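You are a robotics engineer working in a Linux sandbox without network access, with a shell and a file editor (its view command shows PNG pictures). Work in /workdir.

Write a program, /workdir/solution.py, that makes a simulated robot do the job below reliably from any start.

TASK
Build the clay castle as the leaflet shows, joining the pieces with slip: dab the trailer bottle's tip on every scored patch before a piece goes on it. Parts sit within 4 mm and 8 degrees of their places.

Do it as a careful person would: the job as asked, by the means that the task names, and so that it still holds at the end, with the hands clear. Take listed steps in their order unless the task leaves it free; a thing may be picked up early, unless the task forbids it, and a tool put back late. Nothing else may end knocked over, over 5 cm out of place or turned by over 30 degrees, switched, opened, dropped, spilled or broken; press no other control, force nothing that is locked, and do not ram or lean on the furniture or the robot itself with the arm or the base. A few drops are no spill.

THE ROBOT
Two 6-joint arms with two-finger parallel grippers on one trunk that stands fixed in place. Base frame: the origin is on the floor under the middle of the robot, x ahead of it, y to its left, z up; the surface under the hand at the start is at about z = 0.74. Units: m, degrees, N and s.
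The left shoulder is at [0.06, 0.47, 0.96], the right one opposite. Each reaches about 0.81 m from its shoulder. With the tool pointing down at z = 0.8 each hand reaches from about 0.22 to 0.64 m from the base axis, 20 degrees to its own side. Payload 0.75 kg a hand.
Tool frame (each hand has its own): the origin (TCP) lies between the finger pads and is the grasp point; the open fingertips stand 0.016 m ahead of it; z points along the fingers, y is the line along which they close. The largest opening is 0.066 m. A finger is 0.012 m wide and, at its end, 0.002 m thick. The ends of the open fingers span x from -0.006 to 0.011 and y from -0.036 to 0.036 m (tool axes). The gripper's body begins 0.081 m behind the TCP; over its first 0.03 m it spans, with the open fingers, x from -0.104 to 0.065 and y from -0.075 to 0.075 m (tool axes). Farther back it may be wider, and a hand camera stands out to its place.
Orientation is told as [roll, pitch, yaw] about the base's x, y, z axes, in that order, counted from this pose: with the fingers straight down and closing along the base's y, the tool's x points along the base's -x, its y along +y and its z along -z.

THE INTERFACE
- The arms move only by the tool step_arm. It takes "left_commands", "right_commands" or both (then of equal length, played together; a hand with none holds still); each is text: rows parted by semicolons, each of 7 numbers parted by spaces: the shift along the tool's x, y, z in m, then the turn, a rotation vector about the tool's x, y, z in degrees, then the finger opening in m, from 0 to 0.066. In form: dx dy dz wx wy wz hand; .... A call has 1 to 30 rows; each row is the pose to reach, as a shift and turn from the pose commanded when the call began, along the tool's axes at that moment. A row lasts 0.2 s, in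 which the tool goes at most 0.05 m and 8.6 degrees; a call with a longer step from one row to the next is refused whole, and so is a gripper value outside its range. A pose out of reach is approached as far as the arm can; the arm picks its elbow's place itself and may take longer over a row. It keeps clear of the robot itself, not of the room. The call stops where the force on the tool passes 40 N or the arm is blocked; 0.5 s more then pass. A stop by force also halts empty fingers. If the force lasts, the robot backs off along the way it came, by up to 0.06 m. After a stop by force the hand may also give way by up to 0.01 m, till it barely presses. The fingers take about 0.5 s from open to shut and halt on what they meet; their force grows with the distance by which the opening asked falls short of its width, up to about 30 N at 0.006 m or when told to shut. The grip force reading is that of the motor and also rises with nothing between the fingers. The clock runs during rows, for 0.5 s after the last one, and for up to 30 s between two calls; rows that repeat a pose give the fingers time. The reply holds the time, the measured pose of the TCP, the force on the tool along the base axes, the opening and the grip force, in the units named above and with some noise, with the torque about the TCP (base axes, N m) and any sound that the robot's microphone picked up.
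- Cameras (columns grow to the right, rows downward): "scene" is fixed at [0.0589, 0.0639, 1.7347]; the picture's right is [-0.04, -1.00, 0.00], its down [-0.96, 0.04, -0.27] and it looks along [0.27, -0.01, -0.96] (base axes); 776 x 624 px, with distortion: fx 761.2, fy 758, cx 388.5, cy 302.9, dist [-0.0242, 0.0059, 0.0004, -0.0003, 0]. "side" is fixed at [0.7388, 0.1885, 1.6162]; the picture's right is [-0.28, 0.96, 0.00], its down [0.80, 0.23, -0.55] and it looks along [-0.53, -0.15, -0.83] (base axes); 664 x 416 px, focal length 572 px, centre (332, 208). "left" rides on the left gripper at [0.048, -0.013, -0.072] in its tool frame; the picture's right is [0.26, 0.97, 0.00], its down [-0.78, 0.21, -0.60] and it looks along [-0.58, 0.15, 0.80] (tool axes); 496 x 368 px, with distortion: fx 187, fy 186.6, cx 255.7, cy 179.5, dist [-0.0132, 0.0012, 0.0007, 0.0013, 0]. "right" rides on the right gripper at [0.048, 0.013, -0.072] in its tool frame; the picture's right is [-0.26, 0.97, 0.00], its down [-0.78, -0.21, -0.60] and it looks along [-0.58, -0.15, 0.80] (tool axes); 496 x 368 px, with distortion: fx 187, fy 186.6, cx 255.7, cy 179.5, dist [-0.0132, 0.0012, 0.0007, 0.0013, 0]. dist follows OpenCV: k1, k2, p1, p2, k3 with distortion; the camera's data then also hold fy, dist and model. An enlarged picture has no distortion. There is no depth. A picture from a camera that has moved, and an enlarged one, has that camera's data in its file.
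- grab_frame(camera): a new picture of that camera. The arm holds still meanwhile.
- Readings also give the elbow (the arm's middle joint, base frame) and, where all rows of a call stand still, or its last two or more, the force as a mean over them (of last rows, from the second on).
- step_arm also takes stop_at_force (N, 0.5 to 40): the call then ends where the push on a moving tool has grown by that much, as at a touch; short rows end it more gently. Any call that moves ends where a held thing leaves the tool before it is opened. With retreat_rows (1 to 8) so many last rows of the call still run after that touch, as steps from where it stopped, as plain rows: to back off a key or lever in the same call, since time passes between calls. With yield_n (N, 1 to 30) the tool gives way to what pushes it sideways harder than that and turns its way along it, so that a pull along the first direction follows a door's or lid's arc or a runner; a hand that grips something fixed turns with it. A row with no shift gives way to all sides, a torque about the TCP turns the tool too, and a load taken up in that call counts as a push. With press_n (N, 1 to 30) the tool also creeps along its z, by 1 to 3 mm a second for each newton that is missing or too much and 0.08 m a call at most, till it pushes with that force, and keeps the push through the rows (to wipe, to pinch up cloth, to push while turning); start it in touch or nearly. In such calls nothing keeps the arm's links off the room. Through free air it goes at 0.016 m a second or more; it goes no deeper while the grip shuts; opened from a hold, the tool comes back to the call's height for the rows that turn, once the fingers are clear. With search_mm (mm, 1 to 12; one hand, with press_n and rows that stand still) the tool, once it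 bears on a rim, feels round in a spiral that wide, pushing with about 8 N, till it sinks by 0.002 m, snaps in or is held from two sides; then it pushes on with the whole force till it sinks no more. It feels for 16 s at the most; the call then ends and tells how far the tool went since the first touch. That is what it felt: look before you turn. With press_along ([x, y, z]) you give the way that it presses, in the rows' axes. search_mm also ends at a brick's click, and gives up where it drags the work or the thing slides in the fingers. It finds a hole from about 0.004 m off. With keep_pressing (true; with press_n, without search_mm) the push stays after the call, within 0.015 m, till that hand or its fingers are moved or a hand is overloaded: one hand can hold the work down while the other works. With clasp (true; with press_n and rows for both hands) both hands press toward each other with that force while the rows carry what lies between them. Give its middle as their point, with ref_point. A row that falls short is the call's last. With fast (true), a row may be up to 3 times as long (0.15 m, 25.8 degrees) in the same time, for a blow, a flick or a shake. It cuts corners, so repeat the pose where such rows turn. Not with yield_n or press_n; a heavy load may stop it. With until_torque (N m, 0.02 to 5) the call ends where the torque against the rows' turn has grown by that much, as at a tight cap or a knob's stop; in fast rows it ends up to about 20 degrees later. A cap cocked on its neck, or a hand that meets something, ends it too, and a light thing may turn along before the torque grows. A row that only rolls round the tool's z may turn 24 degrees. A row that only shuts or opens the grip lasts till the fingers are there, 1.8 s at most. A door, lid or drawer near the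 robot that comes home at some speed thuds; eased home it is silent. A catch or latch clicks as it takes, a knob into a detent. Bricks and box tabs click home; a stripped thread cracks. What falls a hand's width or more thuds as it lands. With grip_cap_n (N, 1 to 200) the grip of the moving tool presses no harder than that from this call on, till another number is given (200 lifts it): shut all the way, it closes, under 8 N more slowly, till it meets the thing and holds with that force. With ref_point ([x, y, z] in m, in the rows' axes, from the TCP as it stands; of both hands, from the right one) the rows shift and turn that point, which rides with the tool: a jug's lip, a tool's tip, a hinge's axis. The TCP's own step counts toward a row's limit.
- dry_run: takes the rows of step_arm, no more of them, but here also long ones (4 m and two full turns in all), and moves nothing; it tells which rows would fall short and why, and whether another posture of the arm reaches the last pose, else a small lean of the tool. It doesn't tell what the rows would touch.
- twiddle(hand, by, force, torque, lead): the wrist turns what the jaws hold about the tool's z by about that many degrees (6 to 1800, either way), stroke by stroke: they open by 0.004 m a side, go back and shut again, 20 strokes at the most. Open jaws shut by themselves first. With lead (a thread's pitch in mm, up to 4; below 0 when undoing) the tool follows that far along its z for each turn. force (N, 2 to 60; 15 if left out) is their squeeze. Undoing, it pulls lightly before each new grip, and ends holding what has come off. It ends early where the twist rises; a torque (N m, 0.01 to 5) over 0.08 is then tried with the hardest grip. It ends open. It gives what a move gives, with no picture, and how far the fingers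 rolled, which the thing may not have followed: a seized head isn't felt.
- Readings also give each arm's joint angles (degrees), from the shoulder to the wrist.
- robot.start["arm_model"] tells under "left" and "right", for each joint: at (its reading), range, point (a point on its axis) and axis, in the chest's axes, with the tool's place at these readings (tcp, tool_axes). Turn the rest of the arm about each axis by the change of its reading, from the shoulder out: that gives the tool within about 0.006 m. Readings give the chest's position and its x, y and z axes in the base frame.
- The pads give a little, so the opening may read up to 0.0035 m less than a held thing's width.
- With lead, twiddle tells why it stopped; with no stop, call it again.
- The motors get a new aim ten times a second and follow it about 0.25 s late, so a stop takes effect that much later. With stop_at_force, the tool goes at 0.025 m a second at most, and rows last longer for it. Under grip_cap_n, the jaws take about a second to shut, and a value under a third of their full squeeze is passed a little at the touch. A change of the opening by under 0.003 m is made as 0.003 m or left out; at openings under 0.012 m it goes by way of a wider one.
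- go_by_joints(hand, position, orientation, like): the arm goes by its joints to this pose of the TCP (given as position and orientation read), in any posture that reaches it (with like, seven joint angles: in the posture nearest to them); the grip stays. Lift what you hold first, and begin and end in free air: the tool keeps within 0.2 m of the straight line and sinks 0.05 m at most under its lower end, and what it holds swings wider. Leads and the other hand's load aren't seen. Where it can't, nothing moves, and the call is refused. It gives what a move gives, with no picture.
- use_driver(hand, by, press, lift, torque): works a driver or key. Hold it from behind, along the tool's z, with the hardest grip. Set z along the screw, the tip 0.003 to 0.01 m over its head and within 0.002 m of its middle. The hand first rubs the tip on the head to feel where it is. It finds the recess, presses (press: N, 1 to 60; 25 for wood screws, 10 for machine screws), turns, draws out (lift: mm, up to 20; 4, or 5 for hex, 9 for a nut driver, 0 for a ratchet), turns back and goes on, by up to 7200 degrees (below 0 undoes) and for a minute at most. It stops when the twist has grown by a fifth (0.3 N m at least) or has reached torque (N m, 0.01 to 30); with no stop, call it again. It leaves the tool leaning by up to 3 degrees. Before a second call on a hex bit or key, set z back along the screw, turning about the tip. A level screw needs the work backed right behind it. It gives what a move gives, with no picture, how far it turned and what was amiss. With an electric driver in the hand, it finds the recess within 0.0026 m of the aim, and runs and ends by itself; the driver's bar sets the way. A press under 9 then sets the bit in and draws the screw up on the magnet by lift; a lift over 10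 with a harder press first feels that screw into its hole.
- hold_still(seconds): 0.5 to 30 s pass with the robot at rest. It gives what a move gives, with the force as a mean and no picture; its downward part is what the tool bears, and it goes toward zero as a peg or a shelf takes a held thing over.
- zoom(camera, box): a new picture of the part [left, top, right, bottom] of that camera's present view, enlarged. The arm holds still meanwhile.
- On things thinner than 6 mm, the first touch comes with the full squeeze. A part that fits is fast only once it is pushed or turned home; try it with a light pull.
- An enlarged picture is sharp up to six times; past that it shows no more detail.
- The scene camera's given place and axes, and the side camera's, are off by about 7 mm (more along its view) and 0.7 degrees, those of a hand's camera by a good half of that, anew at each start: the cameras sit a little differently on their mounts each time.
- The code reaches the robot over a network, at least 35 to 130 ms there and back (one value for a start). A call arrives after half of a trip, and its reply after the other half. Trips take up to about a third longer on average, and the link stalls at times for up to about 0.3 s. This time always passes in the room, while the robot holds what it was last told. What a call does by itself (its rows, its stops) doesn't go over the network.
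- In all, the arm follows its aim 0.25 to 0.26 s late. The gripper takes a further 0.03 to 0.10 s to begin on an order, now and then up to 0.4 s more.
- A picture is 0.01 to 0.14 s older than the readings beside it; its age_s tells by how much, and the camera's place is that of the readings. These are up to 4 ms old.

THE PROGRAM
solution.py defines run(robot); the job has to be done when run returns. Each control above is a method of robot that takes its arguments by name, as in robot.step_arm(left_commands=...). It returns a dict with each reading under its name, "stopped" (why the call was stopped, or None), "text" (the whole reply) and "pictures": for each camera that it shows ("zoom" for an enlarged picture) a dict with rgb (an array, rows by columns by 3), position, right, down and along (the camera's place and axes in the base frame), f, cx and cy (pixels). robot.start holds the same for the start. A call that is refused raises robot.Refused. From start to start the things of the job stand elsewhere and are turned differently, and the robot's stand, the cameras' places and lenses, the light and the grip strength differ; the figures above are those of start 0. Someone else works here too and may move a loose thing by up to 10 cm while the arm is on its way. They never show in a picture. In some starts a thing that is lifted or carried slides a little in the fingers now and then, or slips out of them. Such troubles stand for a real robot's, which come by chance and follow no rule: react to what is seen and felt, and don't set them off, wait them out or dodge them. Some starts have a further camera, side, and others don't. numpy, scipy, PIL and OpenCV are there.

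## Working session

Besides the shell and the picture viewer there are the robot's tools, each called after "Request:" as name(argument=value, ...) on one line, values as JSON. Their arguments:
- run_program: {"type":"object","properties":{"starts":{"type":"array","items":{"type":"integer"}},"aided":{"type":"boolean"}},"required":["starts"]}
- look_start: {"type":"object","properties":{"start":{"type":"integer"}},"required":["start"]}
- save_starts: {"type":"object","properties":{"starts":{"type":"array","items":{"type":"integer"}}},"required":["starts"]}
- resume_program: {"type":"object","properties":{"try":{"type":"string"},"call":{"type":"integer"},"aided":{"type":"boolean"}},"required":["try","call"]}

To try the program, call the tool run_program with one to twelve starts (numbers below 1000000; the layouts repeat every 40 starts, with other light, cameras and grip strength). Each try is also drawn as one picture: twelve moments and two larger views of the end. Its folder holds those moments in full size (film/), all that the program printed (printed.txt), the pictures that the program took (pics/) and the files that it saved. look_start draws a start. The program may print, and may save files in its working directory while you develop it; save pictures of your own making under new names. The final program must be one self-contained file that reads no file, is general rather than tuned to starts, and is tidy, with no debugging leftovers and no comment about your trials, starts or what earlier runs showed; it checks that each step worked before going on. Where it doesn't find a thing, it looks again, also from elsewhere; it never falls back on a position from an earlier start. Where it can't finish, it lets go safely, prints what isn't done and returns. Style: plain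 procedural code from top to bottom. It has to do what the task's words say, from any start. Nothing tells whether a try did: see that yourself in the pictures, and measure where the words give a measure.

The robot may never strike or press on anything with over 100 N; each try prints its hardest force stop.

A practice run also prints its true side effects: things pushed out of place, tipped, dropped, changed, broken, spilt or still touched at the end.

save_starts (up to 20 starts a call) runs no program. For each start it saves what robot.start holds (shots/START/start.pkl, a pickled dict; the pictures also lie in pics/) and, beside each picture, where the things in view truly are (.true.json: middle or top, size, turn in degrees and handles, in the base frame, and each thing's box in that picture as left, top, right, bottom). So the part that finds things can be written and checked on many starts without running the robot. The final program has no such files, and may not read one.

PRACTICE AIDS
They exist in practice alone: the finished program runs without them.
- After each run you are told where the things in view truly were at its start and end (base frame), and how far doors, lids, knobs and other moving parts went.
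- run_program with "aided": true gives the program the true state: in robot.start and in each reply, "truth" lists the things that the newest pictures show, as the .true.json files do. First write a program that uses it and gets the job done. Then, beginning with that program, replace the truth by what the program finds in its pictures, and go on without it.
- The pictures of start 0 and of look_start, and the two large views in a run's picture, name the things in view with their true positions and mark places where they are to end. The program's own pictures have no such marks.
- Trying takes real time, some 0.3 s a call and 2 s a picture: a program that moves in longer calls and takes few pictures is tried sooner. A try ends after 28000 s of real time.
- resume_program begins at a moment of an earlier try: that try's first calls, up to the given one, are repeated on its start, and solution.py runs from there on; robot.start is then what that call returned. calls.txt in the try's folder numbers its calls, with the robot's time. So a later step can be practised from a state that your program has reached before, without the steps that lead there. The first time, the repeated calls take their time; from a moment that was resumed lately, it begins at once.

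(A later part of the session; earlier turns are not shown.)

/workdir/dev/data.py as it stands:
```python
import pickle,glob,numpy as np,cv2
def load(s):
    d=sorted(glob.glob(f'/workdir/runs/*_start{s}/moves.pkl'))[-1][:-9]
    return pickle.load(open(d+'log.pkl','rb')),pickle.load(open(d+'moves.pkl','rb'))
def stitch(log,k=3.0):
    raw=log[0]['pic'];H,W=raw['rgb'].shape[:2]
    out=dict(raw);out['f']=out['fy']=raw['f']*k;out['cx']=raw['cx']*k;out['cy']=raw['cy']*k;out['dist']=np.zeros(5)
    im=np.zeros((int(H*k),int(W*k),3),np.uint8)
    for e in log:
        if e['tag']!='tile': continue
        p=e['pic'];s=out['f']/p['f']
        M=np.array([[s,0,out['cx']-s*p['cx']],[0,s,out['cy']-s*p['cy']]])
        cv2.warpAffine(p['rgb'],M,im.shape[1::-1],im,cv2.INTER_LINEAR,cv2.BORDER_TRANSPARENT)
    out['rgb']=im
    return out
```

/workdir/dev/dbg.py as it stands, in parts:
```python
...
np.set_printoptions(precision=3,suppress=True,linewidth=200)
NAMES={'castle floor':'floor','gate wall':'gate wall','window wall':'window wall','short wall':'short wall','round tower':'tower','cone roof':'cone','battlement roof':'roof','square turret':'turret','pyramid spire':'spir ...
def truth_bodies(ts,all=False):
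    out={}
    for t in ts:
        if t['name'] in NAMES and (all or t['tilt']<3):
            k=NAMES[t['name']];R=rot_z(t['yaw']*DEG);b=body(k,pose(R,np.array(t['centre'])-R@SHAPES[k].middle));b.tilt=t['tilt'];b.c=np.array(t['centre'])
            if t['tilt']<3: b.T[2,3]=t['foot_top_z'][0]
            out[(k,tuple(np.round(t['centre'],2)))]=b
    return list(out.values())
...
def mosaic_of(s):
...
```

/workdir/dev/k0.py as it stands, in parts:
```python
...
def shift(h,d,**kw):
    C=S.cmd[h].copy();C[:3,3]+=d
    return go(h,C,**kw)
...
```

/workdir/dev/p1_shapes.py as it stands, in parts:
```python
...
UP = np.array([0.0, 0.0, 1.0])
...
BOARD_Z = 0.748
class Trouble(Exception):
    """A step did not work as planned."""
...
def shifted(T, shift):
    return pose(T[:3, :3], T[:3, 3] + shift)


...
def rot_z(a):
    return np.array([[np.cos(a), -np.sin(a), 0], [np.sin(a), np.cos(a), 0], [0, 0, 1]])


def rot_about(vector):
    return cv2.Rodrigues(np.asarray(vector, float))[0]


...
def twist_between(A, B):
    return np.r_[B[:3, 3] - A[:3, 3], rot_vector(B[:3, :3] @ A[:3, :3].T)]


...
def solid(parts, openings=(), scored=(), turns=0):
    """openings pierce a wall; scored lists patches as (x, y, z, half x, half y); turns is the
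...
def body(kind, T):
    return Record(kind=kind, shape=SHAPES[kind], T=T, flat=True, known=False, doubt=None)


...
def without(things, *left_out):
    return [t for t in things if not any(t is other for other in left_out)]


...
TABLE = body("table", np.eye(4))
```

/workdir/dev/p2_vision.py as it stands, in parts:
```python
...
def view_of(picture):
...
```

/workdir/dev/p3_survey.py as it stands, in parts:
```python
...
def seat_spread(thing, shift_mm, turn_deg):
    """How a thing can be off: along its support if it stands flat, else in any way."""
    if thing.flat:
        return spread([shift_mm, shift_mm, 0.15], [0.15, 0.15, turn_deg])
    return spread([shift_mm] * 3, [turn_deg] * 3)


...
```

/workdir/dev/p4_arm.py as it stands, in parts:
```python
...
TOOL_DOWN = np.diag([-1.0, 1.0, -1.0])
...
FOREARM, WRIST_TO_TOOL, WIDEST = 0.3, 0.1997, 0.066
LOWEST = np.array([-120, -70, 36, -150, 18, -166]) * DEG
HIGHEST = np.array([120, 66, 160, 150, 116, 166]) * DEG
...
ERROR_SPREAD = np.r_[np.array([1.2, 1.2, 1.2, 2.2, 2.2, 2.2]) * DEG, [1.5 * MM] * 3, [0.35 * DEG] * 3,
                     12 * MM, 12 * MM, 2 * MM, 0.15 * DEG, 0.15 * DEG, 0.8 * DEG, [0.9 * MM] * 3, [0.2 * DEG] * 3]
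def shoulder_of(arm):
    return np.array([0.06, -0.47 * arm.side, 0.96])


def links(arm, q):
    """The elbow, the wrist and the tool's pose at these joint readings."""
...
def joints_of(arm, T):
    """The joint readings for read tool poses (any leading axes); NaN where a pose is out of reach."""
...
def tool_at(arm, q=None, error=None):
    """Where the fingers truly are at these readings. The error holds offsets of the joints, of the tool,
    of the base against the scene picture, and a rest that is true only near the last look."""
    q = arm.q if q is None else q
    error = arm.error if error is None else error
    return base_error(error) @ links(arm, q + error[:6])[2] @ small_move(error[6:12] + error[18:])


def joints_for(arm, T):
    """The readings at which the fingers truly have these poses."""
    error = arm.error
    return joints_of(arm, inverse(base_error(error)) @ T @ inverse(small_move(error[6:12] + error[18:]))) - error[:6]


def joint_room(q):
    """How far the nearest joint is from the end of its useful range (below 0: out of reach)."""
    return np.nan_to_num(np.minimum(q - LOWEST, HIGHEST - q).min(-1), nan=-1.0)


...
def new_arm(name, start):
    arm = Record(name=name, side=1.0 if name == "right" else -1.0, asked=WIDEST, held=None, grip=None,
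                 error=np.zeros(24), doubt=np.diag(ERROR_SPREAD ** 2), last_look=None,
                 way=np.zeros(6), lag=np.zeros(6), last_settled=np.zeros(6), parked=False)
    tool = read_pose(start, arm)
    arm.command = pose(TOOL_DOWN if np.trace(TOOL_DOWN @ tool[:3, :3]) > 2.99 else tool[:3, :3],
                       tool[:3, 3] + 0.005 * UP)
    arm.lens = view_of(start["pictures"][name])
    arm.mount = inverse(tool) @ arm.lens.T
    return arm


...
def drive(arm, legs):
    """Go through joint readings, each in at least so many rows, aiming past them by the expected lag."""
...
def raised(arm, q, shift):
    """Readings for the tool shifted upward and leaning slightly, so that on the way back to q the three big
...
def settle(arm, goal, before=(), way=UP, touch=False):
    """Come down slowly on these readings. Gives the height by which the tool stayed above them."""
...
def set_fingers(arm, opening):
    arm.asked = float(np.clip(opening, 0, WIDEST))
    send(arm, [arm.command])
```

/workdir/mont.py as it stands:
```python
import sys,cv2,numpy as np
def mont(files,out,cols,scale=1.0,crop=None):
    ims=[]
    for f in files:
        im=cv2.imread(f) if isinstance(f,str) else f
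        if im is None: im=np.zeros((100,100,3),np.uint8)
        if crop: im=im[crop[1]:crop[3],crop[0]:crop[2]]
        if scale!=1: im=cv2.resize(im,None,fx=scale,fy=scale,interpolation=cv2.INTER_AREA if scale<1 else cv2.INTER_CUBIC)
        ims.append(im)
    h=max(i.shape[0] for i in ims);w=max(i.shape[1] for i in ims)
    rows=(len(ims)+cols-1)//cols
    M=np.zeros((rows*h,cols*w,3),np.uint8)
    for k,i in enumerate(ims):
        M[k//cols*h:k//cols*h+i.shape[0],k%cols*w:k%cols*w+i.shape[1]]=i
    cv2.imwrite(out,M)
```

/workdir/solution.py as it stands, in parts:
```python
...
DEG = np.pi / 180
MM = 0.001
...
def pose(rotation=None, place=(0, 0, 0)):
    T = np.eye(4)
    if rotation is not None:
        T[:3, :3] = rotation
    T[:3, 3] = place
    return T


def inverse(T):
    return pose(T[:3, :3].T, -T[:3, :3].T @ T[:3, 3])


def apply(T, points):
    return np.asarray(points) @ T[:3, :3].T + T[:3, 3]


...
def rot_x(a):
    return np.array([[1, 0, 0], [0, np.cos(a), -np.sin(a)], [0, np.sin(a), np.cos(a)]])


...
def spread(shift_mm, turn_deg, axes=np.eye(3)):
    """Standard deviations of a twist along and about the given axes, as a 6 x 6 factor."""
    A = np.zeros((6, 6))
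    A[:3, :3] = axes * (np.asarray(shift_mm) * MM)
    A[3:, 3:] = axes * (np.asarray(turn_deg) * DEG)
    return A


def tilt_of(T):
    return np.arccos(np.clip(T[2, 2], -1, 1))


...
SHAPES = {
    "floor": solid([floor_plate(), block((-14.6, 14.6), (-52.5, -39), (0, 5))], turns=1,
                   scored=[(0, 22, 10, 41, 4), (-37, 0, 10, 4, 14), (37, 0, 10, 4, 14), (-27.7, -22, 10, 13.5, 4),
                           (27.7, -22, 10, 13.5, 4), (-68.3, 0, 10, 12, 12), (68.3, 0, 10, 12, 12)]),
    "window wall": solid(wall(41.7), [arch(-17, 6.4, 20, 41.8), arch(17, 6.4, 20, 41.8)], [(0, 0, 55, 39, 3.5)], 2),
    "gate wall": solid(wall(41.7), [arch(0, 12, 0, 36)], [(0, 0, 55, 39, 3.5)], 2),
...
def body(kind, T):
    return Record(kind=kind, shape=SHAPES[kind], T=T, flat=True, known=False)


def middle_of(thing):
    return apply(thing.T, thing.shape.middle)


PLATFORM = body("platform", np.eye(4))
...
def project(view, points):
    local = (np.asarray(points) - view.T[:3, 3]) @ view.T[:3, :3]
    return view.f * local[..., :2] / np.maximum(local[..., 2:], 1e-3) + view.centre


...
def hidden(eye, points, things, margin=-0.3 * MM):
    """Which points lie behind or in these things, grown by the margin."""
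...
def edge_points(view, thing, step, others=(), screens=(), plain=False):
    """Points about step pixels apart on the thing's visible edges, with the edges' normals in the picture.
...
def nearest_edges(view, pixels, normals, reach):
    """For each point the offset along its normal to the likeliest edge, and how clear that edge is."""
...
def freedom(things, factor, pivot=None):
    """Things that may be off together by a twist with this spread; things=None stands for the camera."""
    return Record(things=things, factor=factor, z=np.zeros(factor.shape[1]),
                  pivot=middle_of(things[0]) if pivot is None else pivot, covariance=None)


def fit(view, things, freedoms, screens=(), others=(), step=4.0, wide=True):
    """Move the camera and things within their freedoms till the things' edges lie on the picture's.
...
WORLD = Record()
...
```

View /tmp/a.png

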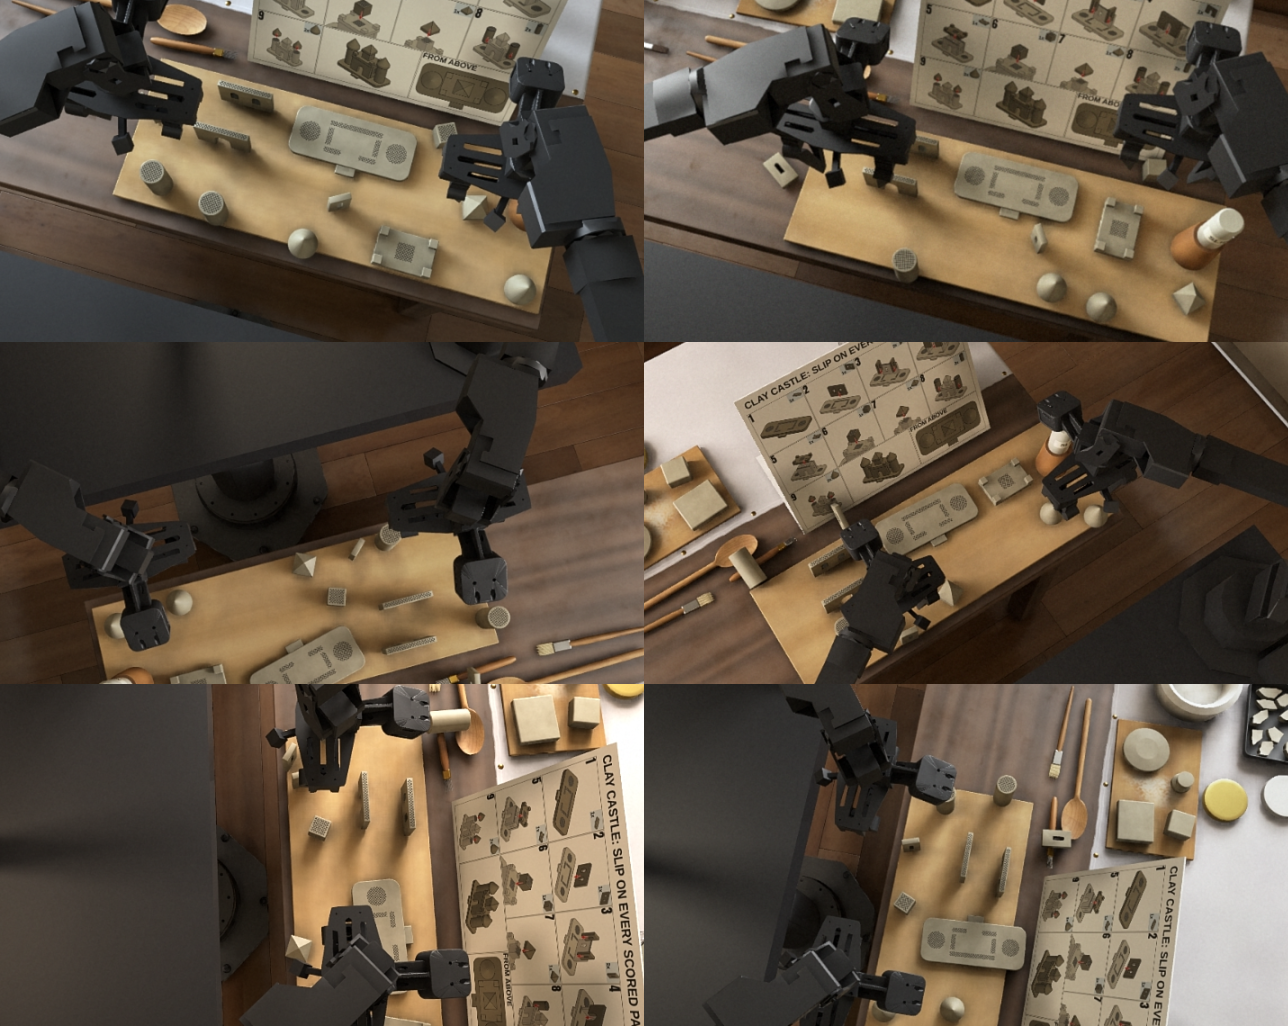

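```bash
cd /workdir
cat > dev/p5_identify.py <<'E'


# ---------------------------------------------------------------- which piece it is, and which way up

LONG_WALLS = ("window wall", "gate wall")


def give_variants(thing):
    """List what a thing with this outline could be. What stands is taken as the right way up till seen otherwise."""
    turns = [np.eye(3)]
    if "wall" in thing.kind or thing.kind in ("tower", "turret"):
        turns.append(rot_x(np.pi))
    if thing.kind == "turret":
        turns += [turn(angle * DEG) for turn in (rot_x, rot_y) for angle in (90, -90)]
    middle = thing.shape.middle
    thing.variants = [Record(kind=kind, turn=pose(R, middle - R @ middle))
                      for kind in (LONG_WALLS if thing.kind in LONG_WALLS else [thing.kind]) for R in turns]
    for variant in thing.variants:
        variant.odds = (tilt_of(thing.T @ variant.turn) < 10 * DEG) * (1.0 if thing.kind == "turret" else 2.5)
    choose_variant(thing)


def choose_variant(thing):
    thing.variants.sort(key=lambda v: -v.odds)
    best = thing.variants[0]
    thing.kind, thing.shape, thing.T = best.kind, SHAPES[best.kind], thing.T @ best.turn
    back = inverse(best.turn)
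    for variant in thing.variants:
        variant.turn = back @ variant.turn
    thing.known = len(thing.variants) == 1 or best.odds - thing.variants[1].odds > 2


def scoring(view, thing, patch, blockers):
    """How strongly scored a patch looks, point by point (NaN where it is not seen well), and these points."""
    x, y, z, half_x, half_y = patch
    points = apply(thing.T, np.stack(np.meshgrid(x + np.arange(-half_x, half_x, 0.5 * MM),
                                                 y + np.arange(-half_y, half_y, 0.5 * MM), [z]), -1)[:, :, 0])
    pixels = project(view, points).astype(np.float32)
    light = np.log(cv2.remap(view.rgb, pixels, None, cv2.INTER_LINEAR).mean(2).astype(np.float32) + 10)
    strength = np.abs(cv2.GaussianBlur(light, (0, 0), 0.6) - cv2.GaussianBlur(light, (0, 0), 3.5))
    sight = view.T[:3, 3] - points.mean((0, 1))
    distance = np.linalg.norm(sight)
    unseen = hidden(view.T[:3, 3], points.reshape(-1, 3), without(blockers, thing), 1.0 * MM).reshape(strength.shape)
    unseen |= ((pixels < 2) | (pixels > view.size - 3)).any(2)
    unseen |= sight @ thing.T[:3, 2] < 0.22 * distance or distance / view.f > 0.9 * MM
    return np.where(unseen, np.nan, strength), points


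def weigh(view, thing, blockers):
    """Add what this picture says for each variant: scoring where it belongs, and the outlines of the openings."""
    blockers, outlines = without(blockers, thing), []
    sight = view.T[:3, 3] - middle_of(thing)
    distance = np.linalg.norm(sight)
    for variant in thing.variants:
        trial = body(variant.kind, thing.T @ variant.turn)
        trial.known = True
        for patch in trial.shape.scored:
            strength, _ = scoring(view, trial, patch * [1, 1, 1, 0.8, 0.8], blockers)
            if np.isnan(strength).mean() < 0.4:
                variant.odds += np.clip(4.5 * np.log(np.nanmedian(strength) / 0.05 + 1e-6), -3, 3)
        if trial.shape.openings and abs(sight @ trial.T[:3, 1]) > 0.25 * distance:
            points, pixels, normals = edge_points(view, trial, 2.0, (), blockers)
            local = np.abs(apply(inverse(trial.T), points) - trial.shape.middle)
            inner = (local < trial.shape.corners.max(0) - trial.shape.middle - np.array([3, -1, 3]) * MM).all(1)
            offset, clear = nearest_edges(view, pixels[inner], normals[inner], 2.5) if inner.any() else (0, np.zeros(0))
            on_edge = (np.abs(offset) < 1.5) * np.minimum(clear / 0.6, 1)
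            outlines.append((on_edge - 0.45).sum() * 2.0 * distance / view.f / (6 * MM))
    for variant, evidence in zip(thing.variants, outlines):
        variant.odds += max(evidence - max(outlines), -4)
    choose_variant(thing)


def tell_long_walls_apart():
    """One is the gate wall and one the window wall: settle it once their looks differ enough."""
    walls = [t for t in WORLD.pieces if t.kind in LONG_WALLS and not t.lost]
    if len(walls) == 2:
        leads = [np.subtract(*(max([v.odds for v in wall.variants if v.kind == kind], default=-99)
                               for kind in LONG_WALLS)) for wall in walls]
        if abs(leads[0] - leads[1]) > 3.5:
            for wall, kind in zip(walls, LONG_WALLS[::1 if leads[0] > leads[1] else -1]):
                wall.variants = [v for v in wall.variants if v.kind == kind]
                choose_variant(wall)
E
cat > /tmp/t20.py <<'E'
exec(open('/workdir/dev/dbg.py').read())
def one(s):
    m,b,ts=mosaic_of(s)
    for k in (1,.5): fit(m,[b],[freedom(None,k*spread([2,2,10],[.6,.6,.5]),pivot=middle_of(b))],[PLATFORM],step=5)
    F=[body(k,T) for k,T,fl in pickle.load(open('/tmp/det%d.pkl'%s,'rb'))[2]]
    TB=truth_bodies(ts,True);tb=[t for t in TB if t.kind=='board'][0];off=tb.c-middle_of(b);off[2]=0
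    out=[]
    for f in F:
        if 'wall' in f.kind or f.kind in('tower','turret'):
            give_variants(f);weigh(m,f,F)
            t=min(TB,key=lambda t:np.linalg.norm(t.c-middle_of(f)-off))
            out.append('%s%s%s %.0f/%.0f [%s]'%(f.kind[:3],'' if f.kind==t.kind else '(WRONG)','' if f.known else '?',tilt_of(f.T)/DEG,t.tilt,' '.join('%.1f'%v.odds for v in f.variants[:3])))
    print(s,' | '.join(out),flush=True)
from multiprocessing import Pool
Pool(2).map(one,(4,9,19,35,0,2,6,8,11,12,16,20,22,24,27,28),1)
E
export OMP_NUM_THREADS=1 OPENBLAS_NUM_THREADS=1; python3 /tmp/t20.py; cat dev/e4.py | head -60
```

```text
9 win(WRONG)? 0/0 [5.5 5.5 0.0] | win? 0/0 [5.5 5.5 0.0] | tow 0/0 [5.5 0.0] | tur 0/0 [4.0 0.0 0.0] | sho 0/0 [2.5 0.0] | tow 0/0 [5.5 0.0] | sho? 90/107 [0.0 -0.2]
4 sho 0/0 [2.5 0.0] | win 0/0 [5.5 1.5 -4.0] | gat 0/0 [5.5 1.5 -4.0] | sho 90/90 [0.0 -2.4] | tow 0/0 [5.5 0.0] | tur? 176/90 [0.0 0.0 0.0] | tow 1/0 [5.5 0.0]
19 win 0/0 [5.5 1.5 -4.0] | tow 0/0 [5.5 0.0] | gat 0/0 [5.5 2.2 -2.1] | sho 0/0 [2.5 0.0] | tow? 69/69 [0.0 0.0] | sho? 55/54 [0.0 0.0] | tur? 167/90 [0.0 0.0 0.0]
35 tow 0/0 [5.5 0.0] | win 0/0 [5.5 1.5 -4.0] | tur 0/0 [4.0 0.0 0.0] | gat 0/0 [5.5 1.8 -4.0] | tow 0/0 [5.5 0.0] | sho 103/102 [0.0 -2.6] | sho? 90/90 [0.0 -1.5]
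0 gat 0/0 [5.5 1.5 -1.7] | win 0/0 [5.5 1.5 -4.0] | tur 0/0 [4.0 0.0 0.0] | tow 0/0 [5.5 0.0] | tow 0/0 [5.5 0.0] | sho 0/0 [2.5 -1.0] | sho 0/0 [2.5 0.0]
2 sho 0/0 [2.5 0.0] | win? 0/0 [5.5 5.5 0.0] | win(WRONG)? 0/0 [5.5 5.5 0.0] | tow 0/0 [5.5 0.0] | sho 0/0 [2.5 0.0] | tow 0/0 [5.5 0.0] | tur 20/22 [3.0 0.0 0.0]
6 win 0/0 [5.5 1.5 -4.0] | sho 0/0 [2.5 0.0] | gat 0/0 [5.5 1.5 -4.0] | tow 0/0 [5.5 0.0] | tow 0/0 [5.5 0.0] | sho 0/0 [2.5 0.0] | tur 33/34 [2.7 0.0 0.0]
8 sho 0/0 [2.5 0.0] | sho 0/0 [2.5 0.0] | win? 0/0 [5.5 5.5 0.0] | tow 0/0 [5.5 0.0] | win(WRONG)? 0/0 [5.5 5.5 0.0] | tur 0/0 [4.0 0.0 0.0] | tow? 79/99 [0.0 0.0]
11 win(WRONG)? 0/0 [5.5 5.5 0.0] | win? 0/0 [5.5 5.5 0.0] | tur 0/0 [4.0 0.0 0.0] | tow 0/0 [5.5 0.0] | sho 0/0 [2.5 0.0] | sho 0/0 [2.5 -2.0] | tow 43/44 [3.0 0.0]
12 win 0/0 [5.5 1.5 -2.5] | tur 0/0 [4.0 0.0 0.0] | gat 0/0 [5.5 2.0 -3.4] | sho 0/0 [2.5 0.0] | sho 0/0 [2.5 -0.7] | tow 90/90 [0.0 -3.0] | tow 1/0 [5.5 0.0]
20 win? 0/0 [5.5 5.5 0.0] | tur 0/0 [4.0 0.0 0.0] | win(WRONG)? 0/0 [5.5 5.5 0.0] | sho 0/0 [2.5 -2.4] | tow 100/99 [0.0 -3.0] | sho 0/0 [2.5 0.0] | tow 0/0 [5.5 0.0]
16 win 0/0 [5.5 1.5 -4.0] | tur 0/0 [4.0 0.0 0.0] | sho 0/0 [2.5 0.0] | tow 0/0 [5.5 0.0] | gat 0/0 [5.5 1.5 -3.7] | tow? 90/90 [0.0 0.0] | sho 0/0 [2.5 -2.7]
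24 tur 0/0 [4.0 0.0 0.0] | win 0/0 [5.5 1.5 -4.0] | gat 0/0 [5.5 1.5 -3.5] | sho 0/0 [2.5 0.0] | sho 0/0 [2.5 0.0] | tow 92/91 [0.0 -3.0] | tow 90/90 [0.0 -3.0]
22 win 0/0 [5.5 1.5 -4.0] | tur 0/0 [4.0 0.0 0.0] | sho 0/0 [2.5 -2.5] | gat 0/0 [5.5 1.5 -3.8] | tow 0/0 [5.5 0.0] | tow 91/93 [0.0 -3.0] | sho 0/0 [2.5 -1.6]
28 win? 0/0 [5.5 5.5 0.0] | win(WRONG)? 0/0 [5.5 5.5 0.0] | tur 0/0 [4.0 0.0 0.0] | tow 0/0 [5.5 0.0] | sho 0/0 [2.5 0.0] | tow? 81/98 [0.0 0.0] | sho 90/90 [0.0 -2.7]
27 win? 0/0 [5.5 5.5 0.0] | win(WRONG)? 0/0 [5.5 5.5 0.0] | tow 0/0 [5.5 0.0] | sho 0/0 [2.5 0.0] | sho 0/0 [2.5 0.0] | tow? 93/91 [0.0 0.0] | tur? 172/90 [0.0 0.0 0.0]
def both(L,R):
    rows={}
    n=max(len(line(S.cmd['left'],L,0.045,8)),len(line(S.cmd['right'],R,0.045,8)))
    for h,B in (('left',L),('right',R)):
        A=S.cmd[h];w=Rot.from_matrix(A[:3,:3].T@B[:3,:3]).as_rotvec(degrees=True);d=A[:3,:3].T@(B[:3,3]-A[:3,3])
        rows[h+'_commands']=';'.join(' '.join('%.5f'%v for v in [*(d*k/n),*(w*k/n),S.open[h]]) for k in range(1,n+1))
        S.cmd[h]=B.copy()
    S.r=S.robot.step_arm(**rows)
    if S.r['stopped']: print(S.r['stopped'])
    S.moves.append({h:(S.cmd[h].copy(),meas(S.r,h),joints(S.r,h),S.r[h+'_ft_force']) for h in SIDE})
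def mosaic():
    p=S.robot.start['pictures']['scene'];H,W=p['rgb'].shape[:2]
    g=np.array([(x,y,0.76) for x in np.arange(0.18,0.671,0.01) for y in np.arange(-0.52,0.44,0.01) if not (x>0.6 and y<-0.02) and not (x>0.5 and y>0.36)])
    u=proj(p,g);u=u[(u[:,0]>0)&(u[:,0]<W)&(u[:,1]>0)&(u[:,1]<H)]
    x0,x1=u[:,0].min(),u[:,0].max();n=int(np.ceil((x1-x0)/250));out=0
    for i in range(n):
        a,b=x0+(x1-x0)*i/n,x0+(x1-x0)*(i+1)/n
        v=u[(u[:,0]>=a)&(u[:,0]<=b),1];m=int(np.ceil((v.max()-v.min())/200))
        for j in range(m):
            cy=np.clip(v.min()+(v.max()-v.min())*(j+.5)/m,104,H-104);cx=np.clip((a+b)/2,129,W-129)
            shot('scene',[cx-129,cy-104,cx+129,cy+104],'tile')
def run(robot):
    init(robot);t0=time.time();S.moves=[]
    both(P([0.30,0.60,1.0]),P([0.30,-0.60,1.0]))
    shot('scene',tag='raw');mosaic()
    T=[t for e in S.log for t in e['truth'] if t['name']=='castle floor'][0]
    fx,fy=T['centre'][:2];rng=np.random.default_rng(int(fx*1e3))
    for h in SIDE:
        park={'left':P([0.30,0.60,1.0]),'right':P([0.30,-0.60,1.0])}
        k=0
        while k<5:
            o=[rng.uniform(-5,30)*SIDE[h],rng.uniform(-30,5),rng.uniform(-30,100)*SIDE[h]]
            R=Rot.from_euler('xy',o[:2],degrees=True).as_matrix()@rz(np.radians(o[2]))@R0
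            X=pose(R,[fx-rng.uniform(0.03,0.12),fy-SIDE[h]*rng.uniform(0.0,0.2),rng.uniform(0.92,0.94)])
            q=ik(h,X)
            if q is None or q[2]<0.6 or q[4]<0.5 or q[4]>2 or abs(q[5])>2.9: continue
            if k==0:
                X1=X.copy();X1[2,3]=1.0;both(**{'L':X1 if h=='left' else park['left'],'R':X1 if h=='right' else park['right']})
            k+=1
            park[h]=X;both(park['left'],park['right']);shot(h,tag='cal')
            if k==1:
                shot(h,[160,90,360,238],'fingopen');grip(h,0.0);shot(h,[160,90,360,238],'fingshut');grip(h,0.066)
            if k in (2,4):
                for sg in (1,-1,1):
                    park[h]=fk(h,q+sg*np.radians([0.7,1.2,-1.2,0.8,0.8,0.8]));both(park['left'],park['right'])
                    if k==2: shot(h,tag='rev')
        X[2,3]=1.0;park[h]=X;both(park['left'],park['right'])
        both(P([0.30,0.60,1.0]),P([0.30,-0.60,1.0]))
    save();pickle.dump(S.moves,open('moves.pkl','wb'))
```

```bash
cd /workdir; ls dev; cat > dev/p6_travel.py <<'E'


# ---------------------------------------------------------------- free ways

def present():
    """The things whose place is known and which no hand holds."""
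    return [t for t in WORLD.things if not t.lost and all(t is not arm.held for arm in WORLD.arms)]


def hand_solids(tool, opening):
    fingers = [body(f"finger {side}", tool @ pose(None, (0, side * opening / 2, 0))) for side in (1, -1)]
    return fingers + [body("palm", tool)]


def with_load(arm, tool):
    """The hand's solids at this pose, with what it holds."""
    if arm.held is None:
        return hand_solids(tool, arm.asked)
    return hand_solids(tool, arm.width) + [body(arm.held.kind, tool @ arm.grip)]


def gap(movers, things, far=0.03):
    """About the least distance between two groups of solids (below 0 if they overlap), or far if it is more."""
    middles = np.array([middle_of(t) for t in things]).reshape(-1, 3)
    radii = np.array([t.shape.radius for t in things])
    for mover in movers:
        for i in np.flatnonzero(np.linalg.norm(middles - middle_of(mover), axis=1) - radii < mover.shape.radius + far):
            T = inverse(things[i].T) @ mover.T
            for a, b in itertools.product(mover.shape.parts, things[i].shape.parts):
                if (apply(T, a.corners) @ b.planes[:, :3].T + b.planes[:, 3]).min(0).max() < far:
                    depths = [apply(move, one.dots) @ other.planes[:, :3].T + other.planes[:, 3]
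                              for one, other, move in ((a, b, T), (b, a, inverse(T)))]
                    far = min(far, max(min(d.max(1).min() for d in depths), *(d.min(0).max() for d in depths)))
    return far


def discomfort(arm, tools):
    """For true poses of the tool: a cost that grows with its tilt and near the joints' ends; infinite out of reach."""
    room = joint_room(joints_for(arm, tools))
    tilt = np.arccos(np.clip(-tools[..., 2, 2], -1, 1))
    cost = (tilt / (45 * DEG)) ** 2 + 2 * np.clip(1 - room / (18 * DEG), 0, 1) ** 2
    return np.where((room > 0) & (tilt < 63 * DEG), cost, np.inf)


def lifted(arm, q, height):
    """Readings for the tool so much higher, drawn in toward the shoulder where the arm would be too short."""
    _, wrist, tool = links(arm, q)
    out = wrist + height * UP - shoulder_of(arm)
    allowed = np.sqrt(max(np.linalg.norm(wrist - shoulder_of(arm)), 0.585) ** 2 - out[2] ** 2)
    inward = out * [1, 1, 0] * max(1 - allowed / np.linalg.norm(out[:2]), 0)
    higher = joints_of(arm, shifted(tool, height * UP - inward))
    if not np.abs(higher - q).max() < 70 * DEG:
        higher = q - np.eye(6)[1] * height / 0.5
    return np.clip(higher, np.minimum(LOWEST, q), np.maximum(HIGHEST, q))


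def steps_between(arm, a, b):
    twist = twist_between(links(arm, a)[2], links(arm, b)[2])
    return np.linspace(a, b, int(np.linalg.norm(twist[:3]) / 0.02 + np.abs(b - a).max() / (14 * DEG)) + 2)[1:]


def way_to(arm, goal):
    """Legs that lead to the goal readings, as high over the things as is needed."""
    things = present() + WORLD.fixtures
    ends = [tool_at(arm, q) for q in (arm.q, goal)]
    end_gaps = [gap(with_load(arm, T), things) for T in ends]
    far = np.linalg.norm(twist_between(*ends) * [1, 1, 0, 0.1, 0.1, 0.1]) > 0.05
    lowest = BOARD_Z + (0.10 if arm.held is None else 0.055) * far
    best = (-1.0, None)
    for extra in (0, 0.025, 0.05, 0.08, 0.12, 0.17):
        level = max(lowest, min(T[2, 3] for T in ends)) + extra
        vias = [lifted(arm, q, level - T[2, 3]) for q, T in zip((arm.q, goal), ends) if level > T[2, 3] + 4 * MM]
        spare = 1.0
        for q in np.vstack([steps_between(arm, a, b) for a, b in zip([arm.q] + vias, vias + [goal])]):
            tool = tool_at(arm, q)
            needed = min([22 * MM] + [g - 3 * MM + 0.4 * np.linalg.norm(twist_between(T, tool) * [1, 1, 0, .1, .1, .1])
                                      for g, T in zip(end_gaps, ends)])
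            spare = min(spare, gap(with_load(arm, tool), things, needed + 1 * MM) - needed)
            if spare < best[0]:
                break
        best = max(best, (spare, vias), key=lambda b: b[0])
        if spare >= 0:
            break
    if best[0] < -14 * MM:
        raise Trouble(f"the {arm.name} hand has no free way")
    return [(q, 1) for q in best[1]]


def approach(arm, tool):
    """Travel to a pose in free air and come to rest on it from above."""
    goal = joints_for(arm, tool)
    if not joint_room(goal) > -4 * DEG:
        raise Trouble(f"the {arm.name} arm cannot reach there")
    settle(arm, goal, way_to(arm, raised(arm, goal, 12 * MM * UP)))


def back_off(arm, shift):
    """Move the tool straight by this shift."""
    goal = joints_for(arm, shifted(tool_at(arm), shift))
    if not (joint_room(goal) > -4 * DEG and np.abs(goal - arm.q).max() < 45 * DEG):
        goal = lifted(arm, arm.q, np.linalg.norm(shift))
    drive(arm, [(arm.q + 0.3 * (goal - arm.q), 2), (goal, 2)])


def park(arm):
    if not arm.parked:
        goal = joints_of(arm, pose(TOOL_DOWN, (0.3, -0.6 * arm.side, 1.0)))
        drive(arm, way_to(arm, goal) + [(goal, 1)])
        arm.parked = True
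E
cat > dev/p7_look.py <<'E'


# ---------------------------------------------------------------- looking with a hand camera

def corners_of(*things):
    return np.vstack([apply(t.T, t.shape.corners) for t in things])


def hand_view(arm, points, least=0.5):
    """An enlarged picture of the hand's camera that holds these points, and at least that share of its field."""
    lens, tool = arm.lens, tool_at(arm)
    lens.T = tool @ arm.mount
    pixels = project(lens, points)
    low, high = np.clip([pixels.min(0) - 18, pixels.max(0) + 18], 0, lens.size)
    size = (lens.size * np.clip(((high - low) / lens.size).max(), least, 0.9)).astype(int)
    corner = np.clip((low + high - size) / 2, 0, lens.size - size).astype(int)
    reply = WORLD.robot.zoom(camera=arm.name, box=[int(n) for n in (*corner, *(corner + size))])
    view = view_of(reply["pictures"]["zoom"])
    view.T = lens.T
    view.riders = hand_solids(tool, arm.opening + MM * (arm.held is not None))[:2]
    return view


def find_fingers(arm):
    """Measure how the camera sits against the open fingers."""
    set_fingers(arm, WIDEST)
    tool = tool_at(arm)
    view = hand_view(arm, apply(tool, np.array([[0, -0.04, 0], [0, 0.04, 0]])), 0.4)
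    fingers, view.riders = view.riders, []
    for finger in fingers:
        finger.shape = solid(finger.shape.parts[:1])
    match = fit(view, fingers, [freedom(None, spread(3, 0.35), view.T[:3, 3].copy())], step=3)
    if match > 0.55:
        arm.mount = inverse(tool) @ view.T
    return match > 0.55


def best_fit(view, things, focus, freedoms_for, widths, **options):
    """Fit with wider and wider freedoms till all agrees well. Gives the best try's quality and freedoms."""
    movers = [view] + view.riders + things
    start, best = [t.T for t in movers], (-1.0,)
    for width in widths:
        for thing, T in zip(movers, start):
            thing.T = T
        freedoms = freedoms_for(width)
        overall = fit(view, things, freedoms, **options)
        quality = min([overall + 0.1] + [t.match * min(t.seen / 25, 1) for t in focus]) - 0.02 * width
        if quality > best[0]:
            best = (quality, freedoms, [t.T for t in movers], [(t.seen, t.match) for t in things])
        if quality > 0.68:
            break
    for thing, T in zip(movers, best[2]):
        thing.T = T
    for thing, (seen, match) in zip(things, best[3]):
        thing.seen, thing.match = seen, match
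    return best[:2]


def fit_held(arm, view):
    """Measure how the held thing sits in the fingers; it may have slid or swung about the pads."""
    held, tool = arm.held, tool_at(arm)
    held.T = tool @ arm.grip
    pads = apply(tool, [2.5 * MM, 0, 11 * MM])

    def freedoms_for(width):
        return [freedom([held], spread([1.5 * width, 0.5, 1.5 * width], [1.2, 2.5 * width, 1.2], tool[:3, :3]), pads)]

    quality, _ = best_fit(view, [held], [held], freedoms_for, (1, 2.5, 5, 5), step=3)
    if quality < 0.35:
        raise Trouble(f"the {held.kind} is not seen in the fingers")
    arm.grip = inverse(tool) @ held.T
    view.riders.append(held)


def loose_spread(thing, width):
    """How far a thing may be from where it was last seen."""
    if thing.flat:
        turn = min(2.5, 0.07 / thing.shape.radius) * (thing.shape.turns > 0)
        return seat_spread(thing, 1.8 * width, turn * width)
    return spread(3.0 * width, [6 * width, 6 * width, 6 * width * (thing.shape.turns > 0)], thing.T[:3, :3])


def camera_doubt(arm):
    """Let the local part of the arm's error fade with the way gone; gives how the errors move the tool."""
    kept = np.exp(-np.linalg.norm(arm.q - arm.last_look) / (25 * DEG)) if arm.last_look is not None else 1.0
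    scale = np.r_[np.ones(18), np.full(6, kept)]
    arm.error, arm.last_look = arm.error * scale, arm.q
    arm.doubt = arm.doubt * np.outer(scale, scale) + np.diag(ERROR_SPREAD ** 2 * (1.001 - scale ** 2))
    tool = tool_at(arm)
    return np.array([twist_between(tool, tool_at(arm, error=arm.error + 1e-5 * e)) / 1e-5 for e in np.eye(24)]).T


def look(arm, focus=None, points=None, least=0.5):
    """Take a picture and fit all that it shows. This corrects the arm's error, the grip and the focus's pose."""
    J = camera_doubt(arm)
    tool = tool_at(arm)
    view = hand_view(arm, corners_of(focus) if points is None else points, least)
    if arm.held is not None:
        fit_held(arm, view)
    camera, S = view.T, J @ arm.doubt @ J.T
    groups = [WORLD.castle] + [[t] for t in without(present(), *WORLD.castle)] + [[WORLD.board]]
    groups = [g for g in groups if sum(len(edge_points(view, t, 8, plain=True)[0]) for t in g) > 5 or g[0] is focus]
    things = [t for group in groups for t in group]
    before = [t.T for t in things]

    def freedoms_for(width):
        return [freedom(None, np.linalg.cholesky(S), tool[:3, 3])] + [
            freedom(g, loose_spread(g[0], width if g[0] is focus else 0.8)) for g in groups]

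    quality, freedoms = best_fit(view, things, [focus] if focus else [], freedoms_for,
                                 (1, 1, 2.5, 2.5) if arm.looks > 1 else (1,) * 8, screens=[PLATFORM, WORLD.leaflet])
    if quality > 0.42:
        for thing in things:
            if len(thing.variants) > 1 and thing.match > 0.6 and thing.seen > 30 and thing.loose:
                if thing is focus or (thing.flat and not thing.known):
                    odds_before = thing.T
                    weigh(view, thing, things + view.riders)
                    index = next(i for i, t in enumerate(things) if t is thing)
                    before[index] = before[index] @ inverse(odds_before) @ thing.T
        tell_long_walls_apart()
    focused = WORLD.castle if focus is WORLD.floor else [focus]
    for thing, T in zip(things, before):
        if quality <= 0.42 or all(thing is not t for t in focused):
            thing.T = T
    if quality <= 0.42:
        raise Trouble(f"the {focus.kind if focus else 'table'} is not where the {arm.name} hand expected it")
    gain = arm.doubt @ J.T @ np.linalg.inv(S)
    for _ in range(3):
        arm.error = arm.error + gain @ twist_between(tool_at(arm), view.T @ inverse(camera) @ tool)
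    arm.doubt = arm.doubt - gain @ (S - freedoms[0].covariance) @ gain.T
    arm.looks += 1
    if arm.held is not None:
        arm.held.T = tool_at(arm) @ arm.grip
    view.things = things
    return view


def go_view(arm, point, distance, wanted):
    """Bring the camera that far from a point, as nearly in the wanted direction from it as is comfortable."""
    leans = [np.eye(3)] + [rot_about(np.array([np.cos(a), np.sin(a), 0]) * tilt * DEG)
                           for tilt in (15, 30, 45) for a in np.arange(8) * np.pi / 4]
    turns = np.array([lean @ rot_z(yaw * DEG) @ TOOL_DOWN for lean in leans for yaw in range(0, 360, 20)])
    sight = arm.mount[:3, :3] @ rot_x(12 * DEG) @ UP
    tools = np.tile(np.eye(4), (len(turns), 1, 1))
    tools[:, :3, :3], tools[:, :3, 3] = turns, point - turns @ (arm.mount[:3, 3] + distance * sight)
    cost = discomfort(arm, tools) + 5 * (1 + turns @ sight @ wanted / np.linalg.norm(wanted))
    cost += 0.3 * np.nan_to_num(np.abs(joints_for(arm, tools) - arm.q).max(1))
    things = present() + WORLD.fixtures
    for i in np.argsort(cost)[:np.isfinite(cost).sum()]:
        eye = apply(tools[i], arm.mount[:3, 3])
        if gap(with_load(arm, tools[i]), things) > (22 if arm.looks else 29) * MM and not hidden(
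                eye, np.array([point + 0.04 * (eye - point) / distance]), without(things, TABLE)).any():
            goal = joints_for(arm, tools[i])
            return drive(arm, way_to(arm, goal) + [(goal, 3), (goal, 1)])
    raise Trouble(f"the {arm.name} hand finds no place to look from")


def use_arm(arm):
    """Clear the other arm away; on first use, learn this one's errors from a few looks at the board."""
    park(without(WORLD.arms, arm)[0])
    for attempt in range(7):
        if arm.looks >= 3 and arm.fingers_found:
            return
        point = apply(WORLD.board.T, [arm.side * (0.1, 0.0, 0.17)[attempt % 3], 0, 0.03])
        wanted = np.array([(-0.5, 0.0, 1), (-0.1, -0.8 * arm.side, 1), (-0.3, 0.4 * arm.side, 1)][attempt % 3])
        arm.asked = WIDEST
        go_view(arm, point, 0.25 if arm.looks else 0.3, wanted)
        arm.fingers_found = arm.fingers_found or find_fingers(arm)
        try:
            look(arm, None, point[None], 0.8)
        except Trouble:
            continue
    raise Trouble(f"the {arm.name} hand does not recognise the table")
E
python3 - <<'E'
import re
s=open('/workdir/dev/p4_arm.py').read()
s=s.replace("""asked=WIDEST, held=None, grip=None,
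                 error=np.zeros(24), doubt=np.diag(ERROR_SPREAD ** 2), last_look=None,""","""asked=WIDEST, held=None, grip=None, width=0.0,
                 error=np.zeros(24), doubt=np.diag(ERROR_SPREAD ** 2), last_look=None, looks=0, fingers_found=False,""")
open('/workdir/dev/p4_arm.py','w').write(s)
s=open('/workdir/dev/p1_shapes.py').read()
s=s.replace("flat=True, known=False, doubt=None)","flat=True, known=False, lost=False, loose=True, variants=[])")
open('/workdir/dev/p1_shapes.py','w').write(s)
E
```

```text
cams.pkl
data.py
dbg.py
e1.py
e10.py
e2.py
e3.py
e4.py
e5.py
e6.py
e7.py
e8.py
e9.py
k0.py
p1_shapes.py
p2_vision.py
p3_survey.py
p4_arm.py
p5_identify.py
refine.py
x1.py
x2.py
```

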